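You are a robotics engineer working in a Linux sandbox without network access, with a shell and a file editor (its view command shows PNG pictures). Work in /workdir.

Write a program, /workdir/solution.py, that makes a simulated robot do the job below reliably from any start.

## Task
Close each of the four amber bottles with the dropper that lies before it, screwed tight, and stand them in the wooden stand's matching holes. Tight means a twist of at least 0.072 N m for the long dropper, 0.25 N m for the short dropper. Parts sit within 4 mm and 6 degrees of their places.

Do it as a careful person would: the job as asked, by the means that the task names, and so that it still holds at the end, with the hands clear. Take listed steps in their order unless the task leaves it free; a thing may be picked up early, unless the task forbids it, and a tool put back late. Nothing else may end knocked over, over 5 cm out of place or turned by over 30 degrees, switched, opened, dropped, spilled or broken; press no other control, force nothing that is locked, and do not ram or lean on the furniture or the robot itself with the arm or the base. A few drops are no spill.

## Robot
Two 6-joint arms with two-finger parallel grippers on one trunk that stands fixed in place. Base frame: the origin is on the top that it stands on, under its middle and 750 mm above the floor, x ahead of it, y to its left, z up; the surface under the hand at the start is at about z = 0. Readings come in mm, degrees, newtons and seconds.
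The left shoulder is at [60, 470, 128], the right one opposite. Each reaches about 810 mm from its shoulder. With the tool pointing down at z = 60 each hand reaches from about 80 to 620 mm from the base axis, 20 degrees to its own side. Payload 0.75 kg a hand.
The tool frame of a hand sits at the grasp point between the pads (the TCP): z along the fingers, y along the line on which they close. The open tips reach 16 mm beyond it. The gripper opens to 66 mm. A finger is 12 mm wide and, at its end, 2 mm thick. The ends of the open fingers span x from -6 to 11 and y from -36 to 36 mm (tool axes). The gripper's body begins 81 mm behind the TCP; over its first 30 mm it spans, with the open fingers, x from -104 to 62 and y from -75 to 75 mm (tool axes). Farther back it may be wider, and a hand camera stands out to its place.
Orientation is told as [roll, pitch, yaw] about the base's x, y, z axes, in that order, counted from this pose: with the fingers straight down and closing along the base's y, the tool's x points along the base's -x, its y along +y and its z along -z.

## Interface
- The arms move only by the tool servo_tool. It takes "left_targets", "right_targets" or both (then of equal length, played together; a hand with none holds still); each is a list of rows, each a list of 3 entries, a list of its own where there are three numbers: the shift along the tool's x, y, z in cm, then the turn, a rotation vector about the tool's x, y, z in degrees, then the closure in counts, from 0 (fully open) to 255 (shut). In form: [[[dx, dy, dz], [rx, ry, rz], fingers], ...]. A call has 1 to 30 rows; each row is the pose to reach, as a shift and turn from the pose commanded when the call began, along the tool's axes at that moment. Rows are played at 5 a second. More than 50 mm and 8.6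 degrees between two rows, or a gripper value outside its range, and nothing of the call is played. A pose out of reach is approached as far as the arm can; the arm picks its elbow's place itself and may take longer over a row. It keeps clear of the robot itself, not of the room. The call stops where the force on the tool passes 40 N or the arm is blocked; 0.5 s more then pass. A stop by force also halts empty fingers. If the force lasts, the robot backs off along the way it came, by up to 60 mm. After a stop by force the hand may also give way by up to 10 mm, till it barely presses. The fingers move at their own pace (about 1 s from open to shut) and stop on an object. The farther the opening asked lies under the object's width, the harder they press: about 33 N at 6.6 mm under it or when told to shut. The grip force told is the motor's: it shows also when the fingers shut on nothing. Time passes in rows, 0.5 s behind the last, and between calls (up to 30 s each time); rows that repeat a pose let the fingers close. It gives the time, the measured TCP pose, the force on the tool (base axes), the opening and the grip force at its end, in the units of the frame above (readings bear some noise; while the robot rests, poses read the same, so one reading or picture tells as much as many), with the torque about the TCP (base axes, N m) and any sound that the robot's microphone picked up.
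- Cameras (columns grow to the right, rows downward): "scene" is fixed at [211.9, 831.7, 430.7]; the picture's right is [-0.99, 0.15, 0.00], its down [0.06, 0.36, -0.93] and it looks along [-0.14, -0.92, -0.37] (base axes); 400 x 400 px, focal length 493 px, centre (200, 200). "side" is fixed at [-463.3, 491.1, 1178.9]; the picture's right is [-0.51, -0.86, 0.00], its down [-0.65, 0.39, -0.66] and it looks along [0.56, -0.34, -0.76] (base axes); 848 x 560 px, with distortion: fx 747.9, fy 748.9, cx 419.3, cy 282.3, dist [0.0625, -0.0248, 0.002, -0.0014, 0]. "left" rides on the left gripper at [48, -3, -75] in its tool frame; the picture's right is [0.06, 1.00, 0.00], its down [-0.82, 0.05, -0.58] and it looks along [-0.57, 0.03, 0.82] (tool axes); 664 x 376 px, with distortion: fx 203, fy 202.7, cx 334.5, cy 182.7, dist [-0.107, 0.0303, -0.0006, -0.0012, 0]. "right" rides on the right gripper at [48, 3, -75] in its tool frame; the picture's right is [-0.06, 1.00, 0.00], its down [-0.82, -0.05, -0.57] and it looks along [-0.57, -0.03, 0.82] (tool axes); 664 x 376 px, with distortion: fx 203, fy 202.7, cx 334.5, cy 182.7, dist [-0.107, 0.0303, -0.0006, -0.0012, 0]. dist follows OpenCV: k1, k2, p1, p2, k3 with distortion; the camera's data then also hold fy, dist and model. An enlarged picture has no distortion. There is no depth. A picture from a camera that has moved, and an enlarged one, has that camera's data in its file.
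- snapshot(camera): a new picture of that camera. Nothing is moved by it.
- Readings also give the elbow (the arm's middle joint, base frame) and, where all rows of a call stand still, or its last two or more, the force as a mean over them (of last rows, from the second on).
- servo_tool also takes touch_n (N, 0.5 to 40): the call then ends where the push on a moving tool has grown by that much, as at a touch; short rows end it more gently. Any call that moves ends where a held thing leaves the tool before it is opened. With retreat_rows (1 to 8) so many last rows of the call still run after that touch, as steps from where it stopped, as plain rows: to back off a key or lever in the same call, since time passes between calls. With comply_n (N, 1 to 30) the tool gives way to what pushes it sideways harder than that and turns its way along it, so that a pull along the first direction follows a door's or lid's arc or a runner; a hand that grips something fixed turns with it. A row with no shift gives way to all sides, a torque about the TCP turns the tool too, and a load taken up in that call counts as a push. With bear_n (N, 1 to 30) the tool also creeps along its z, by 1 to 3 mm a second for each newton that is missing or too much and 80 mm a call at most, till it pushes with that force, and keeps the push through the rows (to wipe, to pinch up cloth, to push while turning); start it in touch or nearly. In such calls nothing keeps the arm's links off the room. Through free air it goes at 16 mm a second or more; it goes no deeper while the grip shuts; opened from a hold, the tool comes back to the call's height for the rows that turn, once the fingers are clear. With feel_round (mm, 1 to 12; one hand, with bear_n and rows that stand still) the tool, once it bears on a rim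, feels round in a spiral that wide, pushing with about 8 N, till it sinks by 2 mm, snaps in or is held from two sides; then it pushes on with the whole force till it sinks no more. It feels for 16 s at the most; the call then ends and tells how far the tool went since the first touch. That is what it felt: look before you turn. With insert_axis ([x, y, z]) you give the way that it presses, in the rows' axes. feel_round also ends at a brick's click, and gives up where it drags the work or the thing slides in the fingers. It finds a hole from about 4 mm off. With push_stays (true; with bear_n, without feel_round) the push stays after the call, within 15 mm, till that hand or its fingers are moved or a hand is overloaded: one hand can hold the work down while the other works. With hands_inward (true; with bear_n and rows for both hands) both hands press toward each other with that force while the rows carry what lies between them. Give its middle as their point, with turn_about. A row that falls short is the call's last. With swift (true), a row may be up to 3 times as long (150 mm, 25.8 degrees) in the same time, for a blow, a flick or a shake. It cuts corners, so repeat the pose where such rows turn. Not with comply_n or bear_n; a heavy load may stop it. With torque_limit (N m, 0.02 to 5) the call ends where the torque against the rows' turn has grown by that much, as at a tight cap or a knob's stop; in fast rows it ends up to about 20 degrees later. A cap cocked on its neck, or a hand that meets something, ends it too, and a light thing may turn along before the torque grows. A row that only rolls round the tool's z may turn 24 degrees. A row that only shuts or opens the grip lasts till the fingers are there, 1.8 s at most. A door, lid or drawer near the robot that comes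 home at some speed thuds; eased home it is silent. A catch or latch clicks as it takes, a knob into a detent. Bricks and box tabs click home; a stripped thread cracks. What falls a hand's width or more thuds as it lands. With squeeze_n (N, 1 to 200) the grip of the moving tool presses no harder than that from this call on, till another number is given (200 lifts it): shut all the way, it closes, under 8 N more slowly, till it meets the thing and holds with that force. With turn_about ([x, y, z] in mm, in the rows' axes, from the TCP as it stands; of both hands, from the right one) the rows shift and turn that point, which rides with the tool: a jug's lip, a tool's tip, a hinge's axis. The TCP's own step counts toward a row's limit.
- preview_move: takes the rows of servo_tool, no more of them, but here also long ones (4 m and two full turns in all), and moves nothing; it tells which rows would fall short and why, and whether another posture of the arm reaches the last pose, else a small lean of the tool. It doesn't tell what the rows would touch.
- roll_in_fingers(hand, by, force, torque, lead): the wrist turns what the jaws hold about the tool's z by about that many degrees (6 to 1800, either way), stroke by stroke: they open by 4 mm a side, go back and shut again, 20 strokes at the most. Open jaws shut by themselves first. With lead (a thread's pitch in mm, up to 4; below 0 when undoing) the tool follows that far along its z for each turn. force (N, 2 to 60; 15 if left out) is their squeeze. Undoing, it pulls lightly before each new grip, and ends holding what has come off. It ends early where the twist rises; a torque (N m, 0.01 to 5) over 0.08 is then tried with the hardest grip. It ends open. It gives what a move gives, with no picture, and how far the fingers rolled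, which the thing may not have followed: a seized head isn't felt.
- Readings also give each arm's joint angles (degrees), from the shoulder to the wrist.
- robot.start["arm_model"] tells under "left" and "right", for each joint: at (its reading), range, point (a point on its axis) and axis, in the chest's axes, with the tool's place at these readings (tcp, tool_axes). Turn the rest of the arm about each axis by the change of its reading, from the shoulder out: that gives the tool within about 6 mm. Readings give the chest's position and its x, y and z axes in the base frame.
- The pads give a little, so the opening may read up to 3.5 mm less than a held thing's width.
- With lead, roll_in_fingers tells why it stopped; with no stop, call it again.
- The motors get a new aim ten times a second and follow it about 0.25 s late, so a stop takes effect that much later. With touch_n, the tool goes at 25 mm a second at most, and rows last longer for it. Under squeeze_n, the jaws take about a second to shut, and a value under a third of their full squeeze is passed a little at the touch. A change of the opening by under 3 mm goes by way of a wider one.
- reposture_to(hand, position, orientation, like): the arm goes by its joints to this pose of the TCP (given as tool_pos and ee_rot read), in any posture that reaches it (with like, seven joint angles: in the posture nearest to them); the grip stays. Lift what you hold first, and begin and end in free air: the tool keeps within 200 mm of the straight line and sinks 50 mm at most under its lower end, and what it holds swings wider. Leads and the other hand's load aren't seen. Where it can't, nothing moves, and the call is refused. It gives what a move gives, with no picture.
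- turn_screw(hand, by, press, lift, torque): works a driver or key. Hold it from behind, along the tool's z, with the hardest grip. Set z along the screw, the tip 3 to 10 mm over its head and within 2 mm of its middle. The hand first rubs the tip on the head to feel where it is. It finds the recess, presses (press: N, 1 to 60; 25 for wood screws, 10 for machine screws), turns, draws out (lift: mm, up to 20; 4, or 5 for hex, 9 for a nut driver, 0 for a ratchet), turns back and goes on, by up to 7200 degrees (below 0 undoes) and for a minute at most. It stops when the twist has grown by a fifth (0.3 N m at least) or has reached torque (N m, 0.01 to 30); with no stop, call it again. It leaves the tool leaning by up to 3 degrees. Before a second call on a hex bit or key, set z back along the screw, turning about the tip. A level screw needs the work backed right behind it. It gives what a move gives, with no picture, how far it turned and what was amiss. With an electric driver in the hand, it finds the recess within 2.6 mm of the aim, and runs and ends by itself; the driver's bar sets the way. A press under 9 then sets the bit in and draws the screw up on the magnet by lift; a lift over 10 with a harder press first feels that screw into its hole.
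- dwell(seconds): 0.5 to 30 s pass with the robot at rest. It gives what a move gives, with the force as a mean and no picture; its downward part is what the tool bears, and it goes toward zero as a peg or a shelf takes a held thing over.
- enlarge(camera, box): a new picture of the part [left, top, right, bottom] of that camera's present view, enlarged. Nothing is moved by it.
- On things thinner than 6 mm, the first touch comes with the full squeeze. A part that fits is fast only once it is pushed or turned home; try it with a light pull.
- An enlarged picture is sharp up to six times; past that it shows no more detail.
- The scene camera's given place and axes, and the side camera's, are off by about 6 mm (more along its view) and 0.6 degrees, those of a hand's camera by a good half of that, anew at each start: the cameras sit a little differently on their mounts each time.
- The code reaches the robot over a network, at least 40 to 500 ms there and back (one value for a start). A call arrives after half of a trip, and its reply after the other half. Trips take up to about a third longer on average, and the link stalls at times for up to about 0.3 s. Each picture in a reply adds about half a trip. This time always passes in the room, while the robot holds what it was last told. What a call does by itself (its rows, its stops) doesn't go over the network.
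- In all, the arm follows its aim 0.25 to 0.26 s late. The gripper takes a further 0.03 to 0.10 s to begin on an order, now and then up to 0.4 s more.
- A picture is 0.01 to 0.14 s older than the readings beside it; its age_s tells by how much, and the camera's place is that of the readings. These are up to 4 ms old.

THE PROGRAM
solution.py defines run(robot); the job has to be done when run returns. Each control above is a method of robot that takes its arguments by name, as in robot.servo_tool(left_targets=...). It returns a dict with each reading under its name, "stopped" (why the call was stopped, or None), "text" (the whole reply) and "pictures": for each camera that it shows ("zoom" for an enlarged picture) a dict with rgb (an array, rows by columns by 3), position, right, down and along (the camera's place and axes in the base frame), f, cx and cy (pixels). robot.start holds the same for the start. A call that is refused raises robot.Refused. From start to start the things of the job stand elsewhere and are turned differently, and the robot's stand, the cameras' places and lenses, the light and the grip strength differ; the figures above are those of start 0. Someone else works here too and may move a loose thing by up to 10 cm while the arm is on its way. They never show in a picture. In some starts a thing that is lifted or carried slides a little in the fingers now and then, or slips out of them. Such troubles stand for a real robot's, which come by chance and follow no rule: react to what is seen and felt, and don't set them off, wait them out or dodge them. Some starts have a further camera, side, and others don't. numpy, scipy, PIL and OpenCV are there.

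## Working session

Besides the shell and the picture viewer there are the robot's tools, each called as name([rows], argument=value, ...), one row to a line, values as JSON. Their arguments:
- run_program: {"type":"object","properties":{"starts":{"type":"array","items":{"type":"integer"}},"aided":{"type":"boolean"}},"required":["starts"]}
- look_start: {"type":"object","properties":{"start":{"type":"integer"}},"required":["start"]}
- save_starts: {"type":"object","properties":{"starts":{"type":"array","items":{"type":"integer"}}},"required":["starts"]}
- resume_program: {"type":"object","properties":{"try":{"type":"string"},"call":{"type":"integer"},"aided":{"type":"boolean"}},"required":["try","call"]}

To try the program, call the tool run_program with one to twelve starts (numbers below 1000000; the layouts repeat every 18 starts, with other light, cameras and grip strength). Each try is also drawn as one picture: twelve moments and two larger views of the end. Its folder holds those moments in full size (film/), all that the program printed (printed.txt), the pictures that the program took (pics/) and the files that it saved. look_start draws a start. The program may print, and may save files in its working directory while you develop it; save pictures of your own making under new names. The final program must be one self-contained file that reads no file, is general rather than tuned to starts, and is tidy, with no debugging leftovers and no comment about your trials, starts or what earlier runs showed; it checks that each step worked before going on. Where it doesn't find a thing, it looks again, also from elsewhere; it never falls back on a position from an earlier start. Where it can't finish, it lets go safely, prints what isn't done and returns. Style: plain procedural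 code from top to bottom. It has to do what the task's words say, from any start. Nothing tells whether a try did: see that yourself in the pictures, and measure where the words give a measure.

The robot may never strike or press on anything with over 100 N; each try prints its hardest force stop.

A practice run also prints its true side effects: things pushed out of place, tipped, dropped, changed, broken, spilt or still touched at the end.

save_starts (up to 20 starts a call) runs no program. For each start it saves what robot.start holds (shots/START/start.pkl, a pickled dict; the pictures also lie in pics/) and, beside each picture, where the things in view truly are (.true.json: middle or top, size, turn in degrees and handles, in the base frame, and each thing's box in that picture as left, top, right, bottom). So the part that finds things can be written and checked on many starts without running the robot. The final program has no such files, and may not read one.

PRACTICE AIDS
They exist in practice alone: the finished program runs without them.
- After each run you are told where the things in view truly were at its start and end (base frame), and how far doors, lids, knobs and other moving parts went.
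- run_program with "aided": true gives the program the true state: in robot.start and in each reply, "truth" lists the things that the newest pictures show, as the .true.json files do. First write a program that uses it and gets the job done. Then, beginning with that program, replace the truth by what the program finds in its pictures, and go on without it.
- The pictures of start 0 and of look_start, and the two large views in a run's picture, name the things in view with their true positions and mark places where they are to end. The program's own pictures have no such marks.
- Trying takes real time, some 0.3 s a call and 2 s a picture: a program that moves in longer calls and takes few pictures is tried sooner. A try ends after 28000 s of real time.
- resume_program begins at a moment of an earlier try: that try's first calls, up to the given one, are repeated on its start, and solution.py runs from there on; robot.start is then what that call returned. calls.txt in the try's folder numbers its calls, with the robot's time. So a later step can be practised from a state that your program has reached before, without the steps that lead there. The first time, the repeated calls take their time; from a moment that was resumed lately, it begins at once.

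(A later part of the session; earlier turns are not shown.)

```bash
cd /workdir && cat src/p5.py dev/x1.py dev/wrap.py dev/off.py dev/show.py dev/build.sh
```

```text
# ---------------------------------------------------------------- closing a bottle

BELOW_LIP = {'large': 43, 'slim': 39, 'squat': 39}  # where the holder grips
STROKE = 150  # the hand's roll to either side


def station(worker):
    """Where a bottle's lip is while it is being closed."""
    return np.array([250, 50 * worker.sign, 200])


def with_y(pose, way):
    """The same pose of a round thing, turned about its axis so that its y is nearest to `way`."""
    across = unit(np.cross(way, pose[:3, 2]))
    return frame(pose[:3, 3], np.c_[across, np.cross(pose[:3, 2], across), pose[:3, 2]])


def side_grasp(holder, kind, pose):
    """The holder's pose round the body of a bottle."""
    pose = with_y(pose, own_pose(holder, *WAIT)[:3, 1])
    return pose @ frame((height_of(kind) - BELOW_LIP[kind]) * Z, turn(90 * Y))


def present(holder):
    """Brings the bottle in the holder's hand to the station, upright."""
    foot = frame(station(other(holder)) - height_of(holder.load.kind) * Z)
    glide(holder, with_y(foot, own_pose(holder, *WAIT)[:3, 1]) @ inv(holder.hold))


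def hand_over(worker, holder):
    """The holder takes the bottle's body from the side while the worker holds its neck."""
    bottle, lip = worker.load, station(worker)
    kind = bottle.kind
    travel(holder, own_pose(holder, *WAIT))
    fingers(holder, OPEN)
    travel(worker, upright(worker, lip, height_of(kind), bearing(lip - worker.shoulder)))
    pose = held(worker)
    for back, spread in ((70, [5, 5, 5, 2, 2]), (30, [1.5, 3, 1.5, 0.5, 0.5])):
        glide(holder, side_grasp(holder, kind, pose) @ frame(-back * Z))
        view = look_at(holder, carry(pose, [[0, 0, 0], [0, 0, height_of(kind)]]), radius_of(kind) + 14)
        pose, share = fit_shape(view, kind, with_y(pose, tool(holder)[:3, 1]), spread, span=12 if back > 50 else 0)
        dbg('side', share, pose[:3, 3] - held(worker)[:3, 3], check(bottle, pose))
        if share < 0.3:
            raise Trouble(f'the {holder.name} hand does not see the {bottle.name}')
    grasp = side_grasp(holder, kind, pose)
    glide(holder, grasp, stride=15)
    settle(holder, grasp, 1.5)
    lip = height_of(kind) * Z
    world.mismatch = carry(held(worker), lip) - carry(pose, lip)
    grip(holder, bottle, pose, height_of(kind) - BELOW_LIP[kind])
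    let_go(worker)
    glide(worker, raised(tool(worker), 45))
    stand_by(holder)


def over_neck(worker, pose, kind, gap):
    """The worker's pose that holds the dropper on a bottle's axis, its collar `gap` over the lip."""
    cap = with_y(pose, pointing(-45 * worker.sign, 0, 180)[:, 1]) @ frame((height_of(kind) + gap) * Z)
    return cap @ inv(worker.hold)


def line_up(worker, holder, pose, length, swerve):
    """Finds the bottle's pose as the worker must take it, and how the dropper leans in its fingers.

    Each hand's camera tells how far the stem is beside the bottle's axis across its own line of
    sight, so the errors of the two arms drop out. `length` is how much of the stem is in view.
    """
    kind, cap, axis = holder.load.kind, held(worker), pose[:3, 2]
    ends, lip = carry(cap, [[0, 0, -3], [0, 0, -length]]), height_of(kind) * Z
    view = look_at(worker, np.vstack([ends, carry(pose, [lip - 58 * Z])]), 22)
    seen, share = fit_shape(view, kind, with_y(pose, tool(worker)[:3, 1]), [4, 4, 4, 1, 1], pivot=lip[2] - 20,
                            span=12 if swerve > 1 else 0)
    shifted = ends + carry(held(holder), lip) - carry(pose, lip)
    ways, gaps = [axis], [[0, 0]]
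    for each, bottle, stem in ((view, seen, ends), (look_at(holder, shifted, 20), held(holder), shifted)):
        stem, clearness = fit_stem(each, stem, swerve, 13 if each is not view else 1.5)
        ways.append(unit(np.cross(bottle[:3, 2], bottle[:3, 3] - each.pose[:3, 3])))
        gaps.append((stem - bottle[:3, 3]) @ ways[-1])
        dbg(' stem', each.arm.name, clearness, gaps[-1])
    if clearness < 0.4 or share < 0.15:
        raise Trouble('the stem and the neck are not seen clearly')
    upper, lower = np.linalg.solve(ways, gaps).T
    if swerve > 1:
        lean = np.degrees(np.cross(cap[:3, 2], unit(axis * (length - 3) + upper - lower)))
        worker.hold = worker.hold @ frame(-3 * Z, turn(lean @ cap[:3, :3])) @ frame(3 * Z)
    eye, on_axis = view.pose[:3, 3], ends[0] - upper
    along = np.linalg.lstsq(np.c_[axis, eye - carry(seen, lip)], eye - on_axis, rcond=None)[0][0]
    found = frame(on_axis + along * axis, pose[:3, :3]) @ frame(-lip)
    dbg('line up', share, upper, lower, found[:3, 3] - pose[:3, 3], true_gap(), (ends[0] + 3 * axis - carry(found, lip))[2])
    return found, max(norm(upper), norm(lower))


def insert(worker, holder):
    """Lowers the dropper's stem into the bottle and leaves its cap resting on the neck."""
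    bottle, dropper = holder.load, worker.load
    kind, stem = bottle.kind, dropper.stem
    stand_by(holder)
    sight_held(holder)
    if tool(worker)[2, 0] < 0.5:
        travel(worker, own_pose(worker, 250, 150, 260, -45, 90, 0))
    travel(worker, over_neck(worker, frame(station(worker) - height_of(kind) * Z), kind, stem + 30))
    present(holder)
    pose = held(holder)
    for gap, length, swerve in ((stem + 15, stem - 9, 0.14 * stem), (24, 16, 0.4)):
        for _ in range(4):
            goal = over_neck(worker, pose, kind, gap)
            if glide(worker, goal, stride=12) > 7:
                raise Trouble('the stem has met the lip')
            settle(worker, goal, 1.5)
            pose, miss = line_up(worker, holder, pose, length, swerve)
            if miss < 2.2:
                break
        else:
            raise Trouble('the stem does not line up with the neck')
    goal = over_neck(worker, pose, kind, 5)
    glide(worker, goal, stride=8)
    settle(worker, goal, 0.8)
    dbg('over lip', (inv(goal) @ tool(worker))[:3, 3], true_gap())
    glide(worker, over_neck(worker, pose, kind, -RESTING - 2), stride=4)
    dbg('down', (inv(over_neck(worker, pose, kind, -RESTING)) @ tool(worker))[:3, 3], true_gap())
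    bottle.dropper = dropper
    let_go(worker)
    glide(worker, tool(worker) @ frame(-40 * Z), stride=15)
    dbg('released', true_gap())
    glide(worker, raised(tool(worker), 60))


def over_cap(worker, cap, angle):
    """The worker's pose round an upright collar from above, with its last joint at an angle."""
    azimuth = bearing(cap[:3, 3] - worker.shoulder) - angle - worker.offset[5]
    return with_y(cap, pointing(azimuth)[:, 1]) @ frame((2 + TIPS) * Z, DOWN)


def reach_over(worker, holder):
    """Takes the worker's open hand over the neck of the bottle that the holder presents."""
    present(holder)
    cap = cap_on(holder.load, frame(world.mismatch) @ held(holder))
    if tool(worker)[2, 0] > 0.5:
        glide(worker, raised(over_cap(worker, cap, STROKE * worker.sign), 55))
    else:
        travel(worker, raised(over_cap(worker, cap, np.clip(worker.read[5], -STROKE, STROKE)), 55))
    roll(worker, -STROKE)
    glide(worker, raised(over_cap(worker, cap, -STROKE), 50))
    return cap


def sight_cap(worker, holder, guess):
    """The pose of the cap on the held bottle, and by how much it is cocked."""
    view = look_at(worker, carry(guess, [[0, 0, 0], [0, 0, height_of('cap')]]), 20)
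    seen, share = fit_shape(view, 'cap', guess, [3, 3, 3, 3, 3], pivot=COLLAR / 2, span=8)
    cocked = angle_between(seen[:3, 2], guess[:3, 2])
    dbg('cap', share, seen[:3, 3] - guess[:3, 3], cocked, check(holder.load.dropper, seen), true_gap())
    if share < 0.4:
        holder.load.dropper.missing, holder.load.dropper = True, None
        raise Trouble(f'the dropper is not on the {holder.load.name}')
    return frame(carry(seen, COLLAR / 2 * Z), guess[:3, :3]) @ frame(-COLLAR / 2 * Z), cocked


def screw(worker, holder):
    """Turns the cap down from above till it is tight."""
    bottle = holder.load
    guess = reach_over(worker, holder)
    look_at(holder, carry(cap_on(bottle, held(holder)), [[0, 0, -10], [0, 0, 40]]), 14)
    cap, cocked = sight_cap(worker, holder, guess)
    world.mismatch = world.mismatch + cap[:3, 3] - guess[:3, 3]
    thread_test(worker, holder)
    bottle.tight = True


def take_back(worker, holder):
    """The worker takes the bottle from above, and the holder draws away."""
    bottle = holder.load
    grip(worker, bottle, frame(world.mismatch) @ held(holder), height_of(bottle.kind) - 5)
    let_go(holder, OPEN)
    glide(holder, tool(holder) @ frame(-60 * Z), stride=20)
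    glide(holder, own_pose(holder, *WAIT))
    roll(worker, 0)


# ---------------------------------------------------------------- the stand

def put_in_stand(arm, hole):
    """Stands the held bottle in a hole of the stand."""
    bottle = arm.load

    def floor():
        return carry(world.stand, [HOLES[hole][1], 0, HOLE_FLOOR])

    def over_hole(height):
        return upright(arm, floor() + height * Z, 0, bearing(world.stand[:3, 0]))

    clear = 20 + max([50] + [top_of(rest) for rest in world.things if rest.kind != 'cap' and rest.placed])
    travel(arm, over_hole(clear))
    for height in (70, 30):
        glide(arm, over_hole(height))
        pose, length = fit_stand(look_at(arm, [floor() + 18 * Z], 65), world.stand)
        dbg('stand', pose[:3, 3] - world.stand[:3, 3], length)
        if length < 100:
            glide(arm, over_hole(clear))
            find_stand(arm)
            raise Trouble('the stand has moved')
        world.stand = pose
        sight_held(arm)
    glide(arm, over_hole(24), stride=10)
    settle(arm, over_hole(24), 0.8)
    dbg('over hole', true_foot(bottle, hole))
    for height, slack in ((9, 4), (-3, 9)):
        short = glide(arm, over_hole(height), stride=4)
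        dbg('down', short, true_foot(bottle, hole))
        if short > slack:
            raise Trouble(f'the {bottle.name} has not gone into its hole')
    bottle.pose, bottle.on_table, bottle.placed = frame(floor()), True, True
    let_go(arm)
    glide(arm, over_hole(55), stride=15)
    sight(arm, bottle)
    dbg('stood', bottle.pose[:3, 3] - floor(), true_foot(bottle, hole))
    glide(arm, over_hole(clear))


# ---------------------------------------------------------------- the job

def choose_worker(bottle, dropper):
    """The hand that has more room at both parts; the right one if even, since it also serves the stand."""
    def merit(arm):
        on_bottle, on_dropper = plan_grasp(arm, bottle), plan_grasp(arm, dropper)
        if on_dropper is None:
            return -1000
        return min(on_dropper.merit, on_bottle.merit if on_bottle else 0, 12) + 3 * (arm.name == 'right')

    return max(world.arms, key=merit)


def next_step(bottle, dropper, hole):
    """Does the one step that is due, going by where the bottle and its dropper are."""
    right = world.arms[1]
    carrier = next((arm for arm in world.arms if arm.load is bottle), None)
    if bottle.missing:
        find_again(bottle)
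    elif dropper.missing:
        find_again(dropper)
    elif carrier is None:
        arm = right if bottle.tight else choose_worker(bottle, dropper)
        if plan_grasp(arm, bottle) is None:
            arm = other(arm)
        stand_by(other(arm))
        pick(arm, bottle)
    elif not from_side(carrier):
        if bottle.tight and carrier is right:
            put_in_stand(right, hole)
        elif bottle.tight or plan_grasp(carrier, dropper) is None:
            set_down(carrier)
        else:
            hand_over(carrier, other(carrier))
    elif bottle.dropper:
        screw(other(carrier), carrier)
        take_back(other(carrier), carrier)
    elif other(carrier).load:
        insert(other(carrier), carrier)
    else:
        stand_by(carrier)
        pick(other(carrier), dropper)


def draw_back():
    """Parts the hands and takes them clear after a step has failed."""
    for arm in sorted(world.arms, key=from_side):
        if arm.load is None or (arm.load is other(arm).load and not from_side(arm)):
            level = abs(tool(arm)[2, 2]) < 0.5
            let_go(arm, max(arm.width, OPEN if level else PINCH_OPENING))
            if level:
                glide(arm, tool(arm) @ frame(-45 * Z), stride=15)
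                continue
        if not from_side(arm):
            glide(arm, raised(tool(arm), np.clip(330 - tool(arm)[2, 3], 0, 110)), stride=15)


def run(robot):
    get_ready(robot)
    pairs = find_things()
    find_stand(world.arms[1])
    for hole, (bottle, dropper) in enumerate(pairs):
        dbg('=====', hole, bottle.kind)
        troubles = 0
        while not bottle.placed:
            try:
                next_step(bottle, dropper, hole)
            except Trouble as trouble:
                print(trouble)
                dbg('TROUBLE', trouble)
                troubles += 1
                if troubles > 3:
                    return
                draw_back()
    for arm in world.arms:
        park(arm)

def _state(tag, reply, worker, holder):
    extra = [l for l in reply['text'].split('\n') if not l.startswith(('left', 'right', 'chest', 'clock', 'stops so', 'truth'))]
    dbg('  X', tag, 'q6 %.1f' % worker.read[5], 'tq', reply[worker.name + '_torque'][2], reply[holder.name + '_torque'][2], 'Fz', reply[worker.name + '_contact_force'][2],
        'w', worker.width, reply[worker.name + '_grasp_force'], 'dz %.1f' % (tool(worker)[2, 3] - tool(holder)[2, 3]), true_gap(), str(extra)[:150] if extra else '')

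def thread_test(worker, holder):
    bottle = holder.load
    def regrip(sq, press):
        fingers(worker, 34); roll(worker, -STROKE)
        g = over_cap(worker, cap_on(bottle, frame(world.mismatch) @ held(holder)), -STROKE)
        glide(worker, g, stride=12); settle(worker, g, 1.5); fingers(worker, 0, sq)
        _state('grip', servo(worker, [(press * Z, np.zeros(3))] * 2), worker, holder)
    def rel():
        b, d = _lifted(); return (b['yaw'] - d['yaw']) % 360 if b and d else 0
    regrip(8, 4); stalls = 0
    for i in range(24):
        if worker.read[5] > 110: regrip(8, 2)
        a = rel(); _state('sq8', roll(worker, worker.read[5] + 48, 16), worker, holder)
        stalls += abs((rel() - a + 180) % 360 - 180) < 8
        if stalls == 2: break
    regrip(8, 0)
    for sq in (8, 12, 16, 22, 200):
        fingers(worker, 0, sq)
        _state('sq%d' % sq, roll(worker, worker.read[5] + 12, 3), worker, holder)
        _state('sq%d lim' % sq, roll(worker, worker.read[5] + 24, 3, torque_limit=0.3), worker, holder)
    fingers(worker, 34)
    g = over_cap(worker, cap_on(bottle, frame(world.mismatch) @ held(holder)) @ frame(-2.5 * Z), worker.read[5])
    glide(worker, g); settle(worker, g, 1.5)


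# ======== DEV WRAPPER (not part of the final program) ========
import pickle as _pk, os as _os, json as _js, glob as _gl, time as _tm, traceback as _tb
class _Proxy:
    def __init__(s, robot, old=None, upto=0, folder=None):
        s._r = robot; s.Refused = getattr(robot, 'Refused', Exception); s.log = []; s.old = old; s.upto = upto
        s.start = old[0][2] if old else robot.start
        s.log.append(('start', {}, s.start))
    def __getattr__(s, name):
        def call(**kw):
            n = len(s.log)
            if s.old and n <= s.upto:
                if s.old[n][0] != name: raise SystemExit(f'replay mismatch at {n}: {s.old[n][0]} vs {name}')
                s.log.append(s.old[n]); r = dict(s.old[n][2])
                if 'pictures' in r: r['pictures'] = {k: dict(p, rgb=cv2.imdecode(p['rgb'], 1)) for k, p in r['pictures'].items()}
                return r
            if s._r is None: raise SystemExit('end of replay')
            r = getattr(s._r, name)(**kw)
            c = {k: v for k, v in r.items() if k != 'pictures'}
            if r.get('pictures'): c['pictures'] = {k: dict(p, rgb=cv2.imencode('.png', p['rgb'])[1]) for k, p in r['pictures'].items()}
            s.log.append((name, kw, c))
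            if name == 'servo_tool' and r['stopped']: dbg('STOP', r['stopped'][:150])
            for l in r['text'].split('\n'):
                if 'sound' in l or 'heard' in l: dbg('SOUND', l[:150])
            _watch(r)
            return r
        return call
_D = dict(file=None, t0=_tm.time())
def dbg(*a, when=True):
    if not when: return
    p = _D['proxy']; clock = next((e[2]['clock'] for e in p.log[::-1] if 'clock' in e[2]), 0)
    with np.printoptions(precision=1, suppress=True, linewidth=200):
        print(f'[{len(p.log)-1} {clock:.0f}s]', *[round(x, 2) if isinstance(x, float) else x for x in a], file=_D['file'], flush=True)
def truth(word):
    p = _D['proxy']
    for e in p.log[::-1]:
        if e[2].get('truth') is not None: return [t for t in e[2]['truth'] if word in t['name']]
    return []
_fit0 = fit_shape
def fit_shape(view, kind, guess, spread, pivot=None, span=0):
    pose, share = _fit0(view, kind, guess, spread, pivot, span)
    pts = contour(kind, (inv(pose) @ view.pose)[:3, 3])[0]
    _D.setdefault('fits', []).append((view.n, kind, pixels(view, carry(pose, pts)), share))
    return pose, share
_look0 = look
def look(arm, box):
    v = _look0(arm, box); v.n = len(_D['proxy'].log) - 1; return v
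def view_of(n):
    p = _D['proxy']; name, kw, r = p.old[n]; pic = dict(r['pictures']['zoom']); pic['rgb'] = cv2.imdecode(pic['rgb'], 1)
    keep = world.robot; world.robot = SimpleNamespace(enlarge=lambda **k: dict(pictures=dict(zoom=pic)))
    v = _look0(world.arms[kw['camera'] == 'right'], kw['box']); world.robot = keep; v.n = n; v.rgb = pic['rgb']; return v
def all_truth(word):
    p = _D['proxy']; return list({tuple(t['centre']): t for e in (p.old or p.log) for t in e[2].get('truth') or [] if word in t['name']}.values())
def check(thing, pose=None):
    pose = thing.pose if pose is None else pose; cap = thing.kind == 'cap'
    T = [t for t in truth('dropper') if ('bottle' in t['name']) != cap]
    if not T: return ''
    def mid(t): return carry(pose, ((39.6 - t['size'][2] / 2) if cap else t['size'][2] / 2) * Z)
    t = min(T, key=lambda t: norm(mid(t) - t['centre'])); e = mid(t) - t['centre']
    return f"<{t['name'][:5]} err {e.round(1)} tilt {angle_between(pose[:3, 2], Z):.1f}/{t['tilt']}" + (f" az {bearing(-pose[:3, 2]):.1f}/{(t['yaw'] + 270) % 360 - 180}>" if cap and t['tilt'] > 45 else '>')
def _lifted():
    T = [t for t in truth('dropper') if t['centre'][2] > 100]
    return next((t for t in T if 'bottle' in t['name']), None), next((t for t in T if 'bottle' not in t['name']), None)
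def true_gap():
    b, d = _lifted()
    if not b or not d: return '<none>'
    g = d['centre'][2] + d['size'][2] / 2 - 39.6 - b['centre'][2] - b['size'][2] / 2
    return f"<gap {g:.1f} xy {np.subtract(d['centre'], b['centre'])[:2]} tilt {d['tilt']}/{b['tilt']} yaw {(b['yaw'] - d['yaw']) % 360:.0f}>"
def true_foot(bottle, hole):
    S = truth('stand'); T = truth('dropper bottle')
    if not S or not T: return '<none>'
    f = np.array(S[0]['centre']) * [1, 1, 0] - turn(S[0]['yaw'] * Z)[:, 0] * HOLES[hole][1] + HOLE_FLOOR * Z
    t = min(T, key=lambda t: norm((t['centre'] - f)[:2]))
    return f"<foot {t['centre'] - f - t['size'][2] / 2 * Z} tilt {t['tilt']}>"
def _watch(r):
    old = _D.setdefault('at', {})
    for t in r.get('truth') or []:
        if 'dropper' in t['name'] or 'stand' in t['name']:
            key = (t['name'], t['size'][2]); near = old.setdefault(key, [])
            if t['centre'][2] < t['size'][2] / 2 + 2 and (t['centre'][2] < 16 or 'bottle' in t['name']) and all(norm(np.subtract(t['centre'], c)) > 8 for c in near):
                near.append(t['centre']); dbg('  T', t['name'], t['centre'], t['yaw'], t.get('tilt'), when=len(_D['proxy'].log) > 46)
_run0 = run
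def run(robot):
    old, upto = None, 0
    if _RESUME: old, upto = _pk.load(open(f'/workdir/runs/{_RESUME[0]}/log.pkl', 'rb')), _RESUME[1]
    _D['proxy'] = p = _Proxy(robot, old, upto); _D['file'] = open('dbg.txt', 'w') if robot else None
    try: _run0(p)
    except Exception: dbg(_tb.format_exc()); print(_tb.format_exc()[-600:])
    finally:
        if robot: _pk.dump(p.log, open('log.pkl', 'wb')); _pk.dump(_D.get('fits', []), open('fits.pkl', 'wb')); dbg('real', _tm.time() - _D['t0'])
# off.py: offline access to calibrated views of a run.  G,views = load(run)
import sys,pickle,io,contextlib,os,numpy as np,cv2
np.set_printoptions(precision=1,suppress=True,linewidth=200)
def program():
    G={'__name__':'sol'}; exec(compile(open('/workdir/solution.py').read(),'solution.py','exec'),G); return G
def load(run,G=None,upto=44):
    G=G or program(); log=pickle.load(open(f'/workdir/runs/{run}/log.pkl','rb'))
    G['_D']['proxy']=p=G['_Proxy'](None,log,upto); G['_D']['file']=io.StringIO()
    cache=f'/workdir/runs/{run}/world.pkl'; W=G['world']
    if os.path.exists(cache): W.__dict__.update(pickle.load(open(cache,'rb'))); W.robot=p
    else:
        G['get_ready'](p); G['survey']()
        for a in W.arms: a.views=None
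        pickle.dump({k:v for k,v in W.__dict__.items() if k!='robot'},open(cache,'wb'))
    G['_D']['file']=None; G['_D']['fits']=[]
    return G,log
def at(G,log,n):
    "state after call n; returns the view if it is a picture"
    G['_D']['proxy'].log=log[:n+1]
    G['note'](next(e[2] for e in log[n::-1] if 'left_ee_rot' in e[2]))
    return G['view_of'](n) if log[n][0]=='enlarge' else None
def draw(v,*sets):
    im=np.ascontiguousarray((255*(v.rgb[...,::-1]/255.)**.6).astype('uint8'))
    for uv,c in zip(sets,[(0,255,0),(255,0,255),(0,255,255),(255,255,0)]):
        for u in np.atleast_2d(uv): cv2.circle(im,tuple(np.clip(u+.5,-1e4,1e4).astype(int).tolist()),1,c,-1)
    return im
def outline(G,v,kind,pose):
    P=G['contour'](kind,(np.linalg.inv(pose)@v.pose)[:3,3])[0]; return G['pixels'](v,G['carry'](pose,P))[::3]
# show.py RUN n1,n2,.. [cols] [scale]  -> pics/m1.png with fitted contours ; RUN:n also allowed
import sys,pickle,cv2,numpy as np,functools; sys.path.insert(0,'/workdir/dev')
from mont import mont
@functools.cache
def load(run): return pickle.load(open(f'/workdir/runs/{run}/log.pkl','rb')), pickle.load(open(f'/workdir/runs/{run}/fits.pkl','rb'))
def pic(run,n,fits=None):
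    log,F=load(run); p=list(log[n][2]['pictures'].values())[0]
    im=np.ascontiguousarray((255*(cv2.imdecode(p['rgb'],1)[...,::-1]/255.)**.6).astype('uint8')); lab=f'{run[-7:]} {n} {log[n][1]["camera"]}'
    for m,k,uv,sh in (F if fits is None else fits):
        if m==n:
            lab+=f' {k} {sh:.2f}'
            for u in uv[::3]: cv2.circle(im,tuple(np.clip(u+.5,-1e4,1e4).astype(int).tolist()),1,(0,255,0) if k!='cap' else (255,0,255),-1)
    return im,lab
if __name__=='__main__':
    run=sys.argv[1]; items=[]
    for t in sys.argv[2].split(','):
        if ':' in t: run,t=t.split(':')
        a,_,b=t.partition('-')
        items+=[pic(run,n) for n in range(max(1,int(a)),min(int(b or a)+1,len(load(run)[0]))) if load(run)[0][n][2].get('pictures')]
    mont([i[0] for i in items],int(sys.argv[3]) if len(sys.argv)>3 else 3,'/workdir/pics/m1.png',float(sys.argv[4]) if len(sys.argv)>4 else .7,[i[1] for i in items])
#!/bin/bash
# build.sh [extra.py] ; RESUME="('run',n)" for resume ; FINAL=1 for the clean program
cd /workdir
if [ -n "$FINAL" ]; then cat src/p[0-9].py | grep -v '^ *dbg(' > solution.py; else
{ cat src/p[0-9].py $1; echo "_RESUME = ${RESUME:-None}"; cat dev/wrap.py; } > solution.py; fi
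python3 -m py_compile solution.py
```

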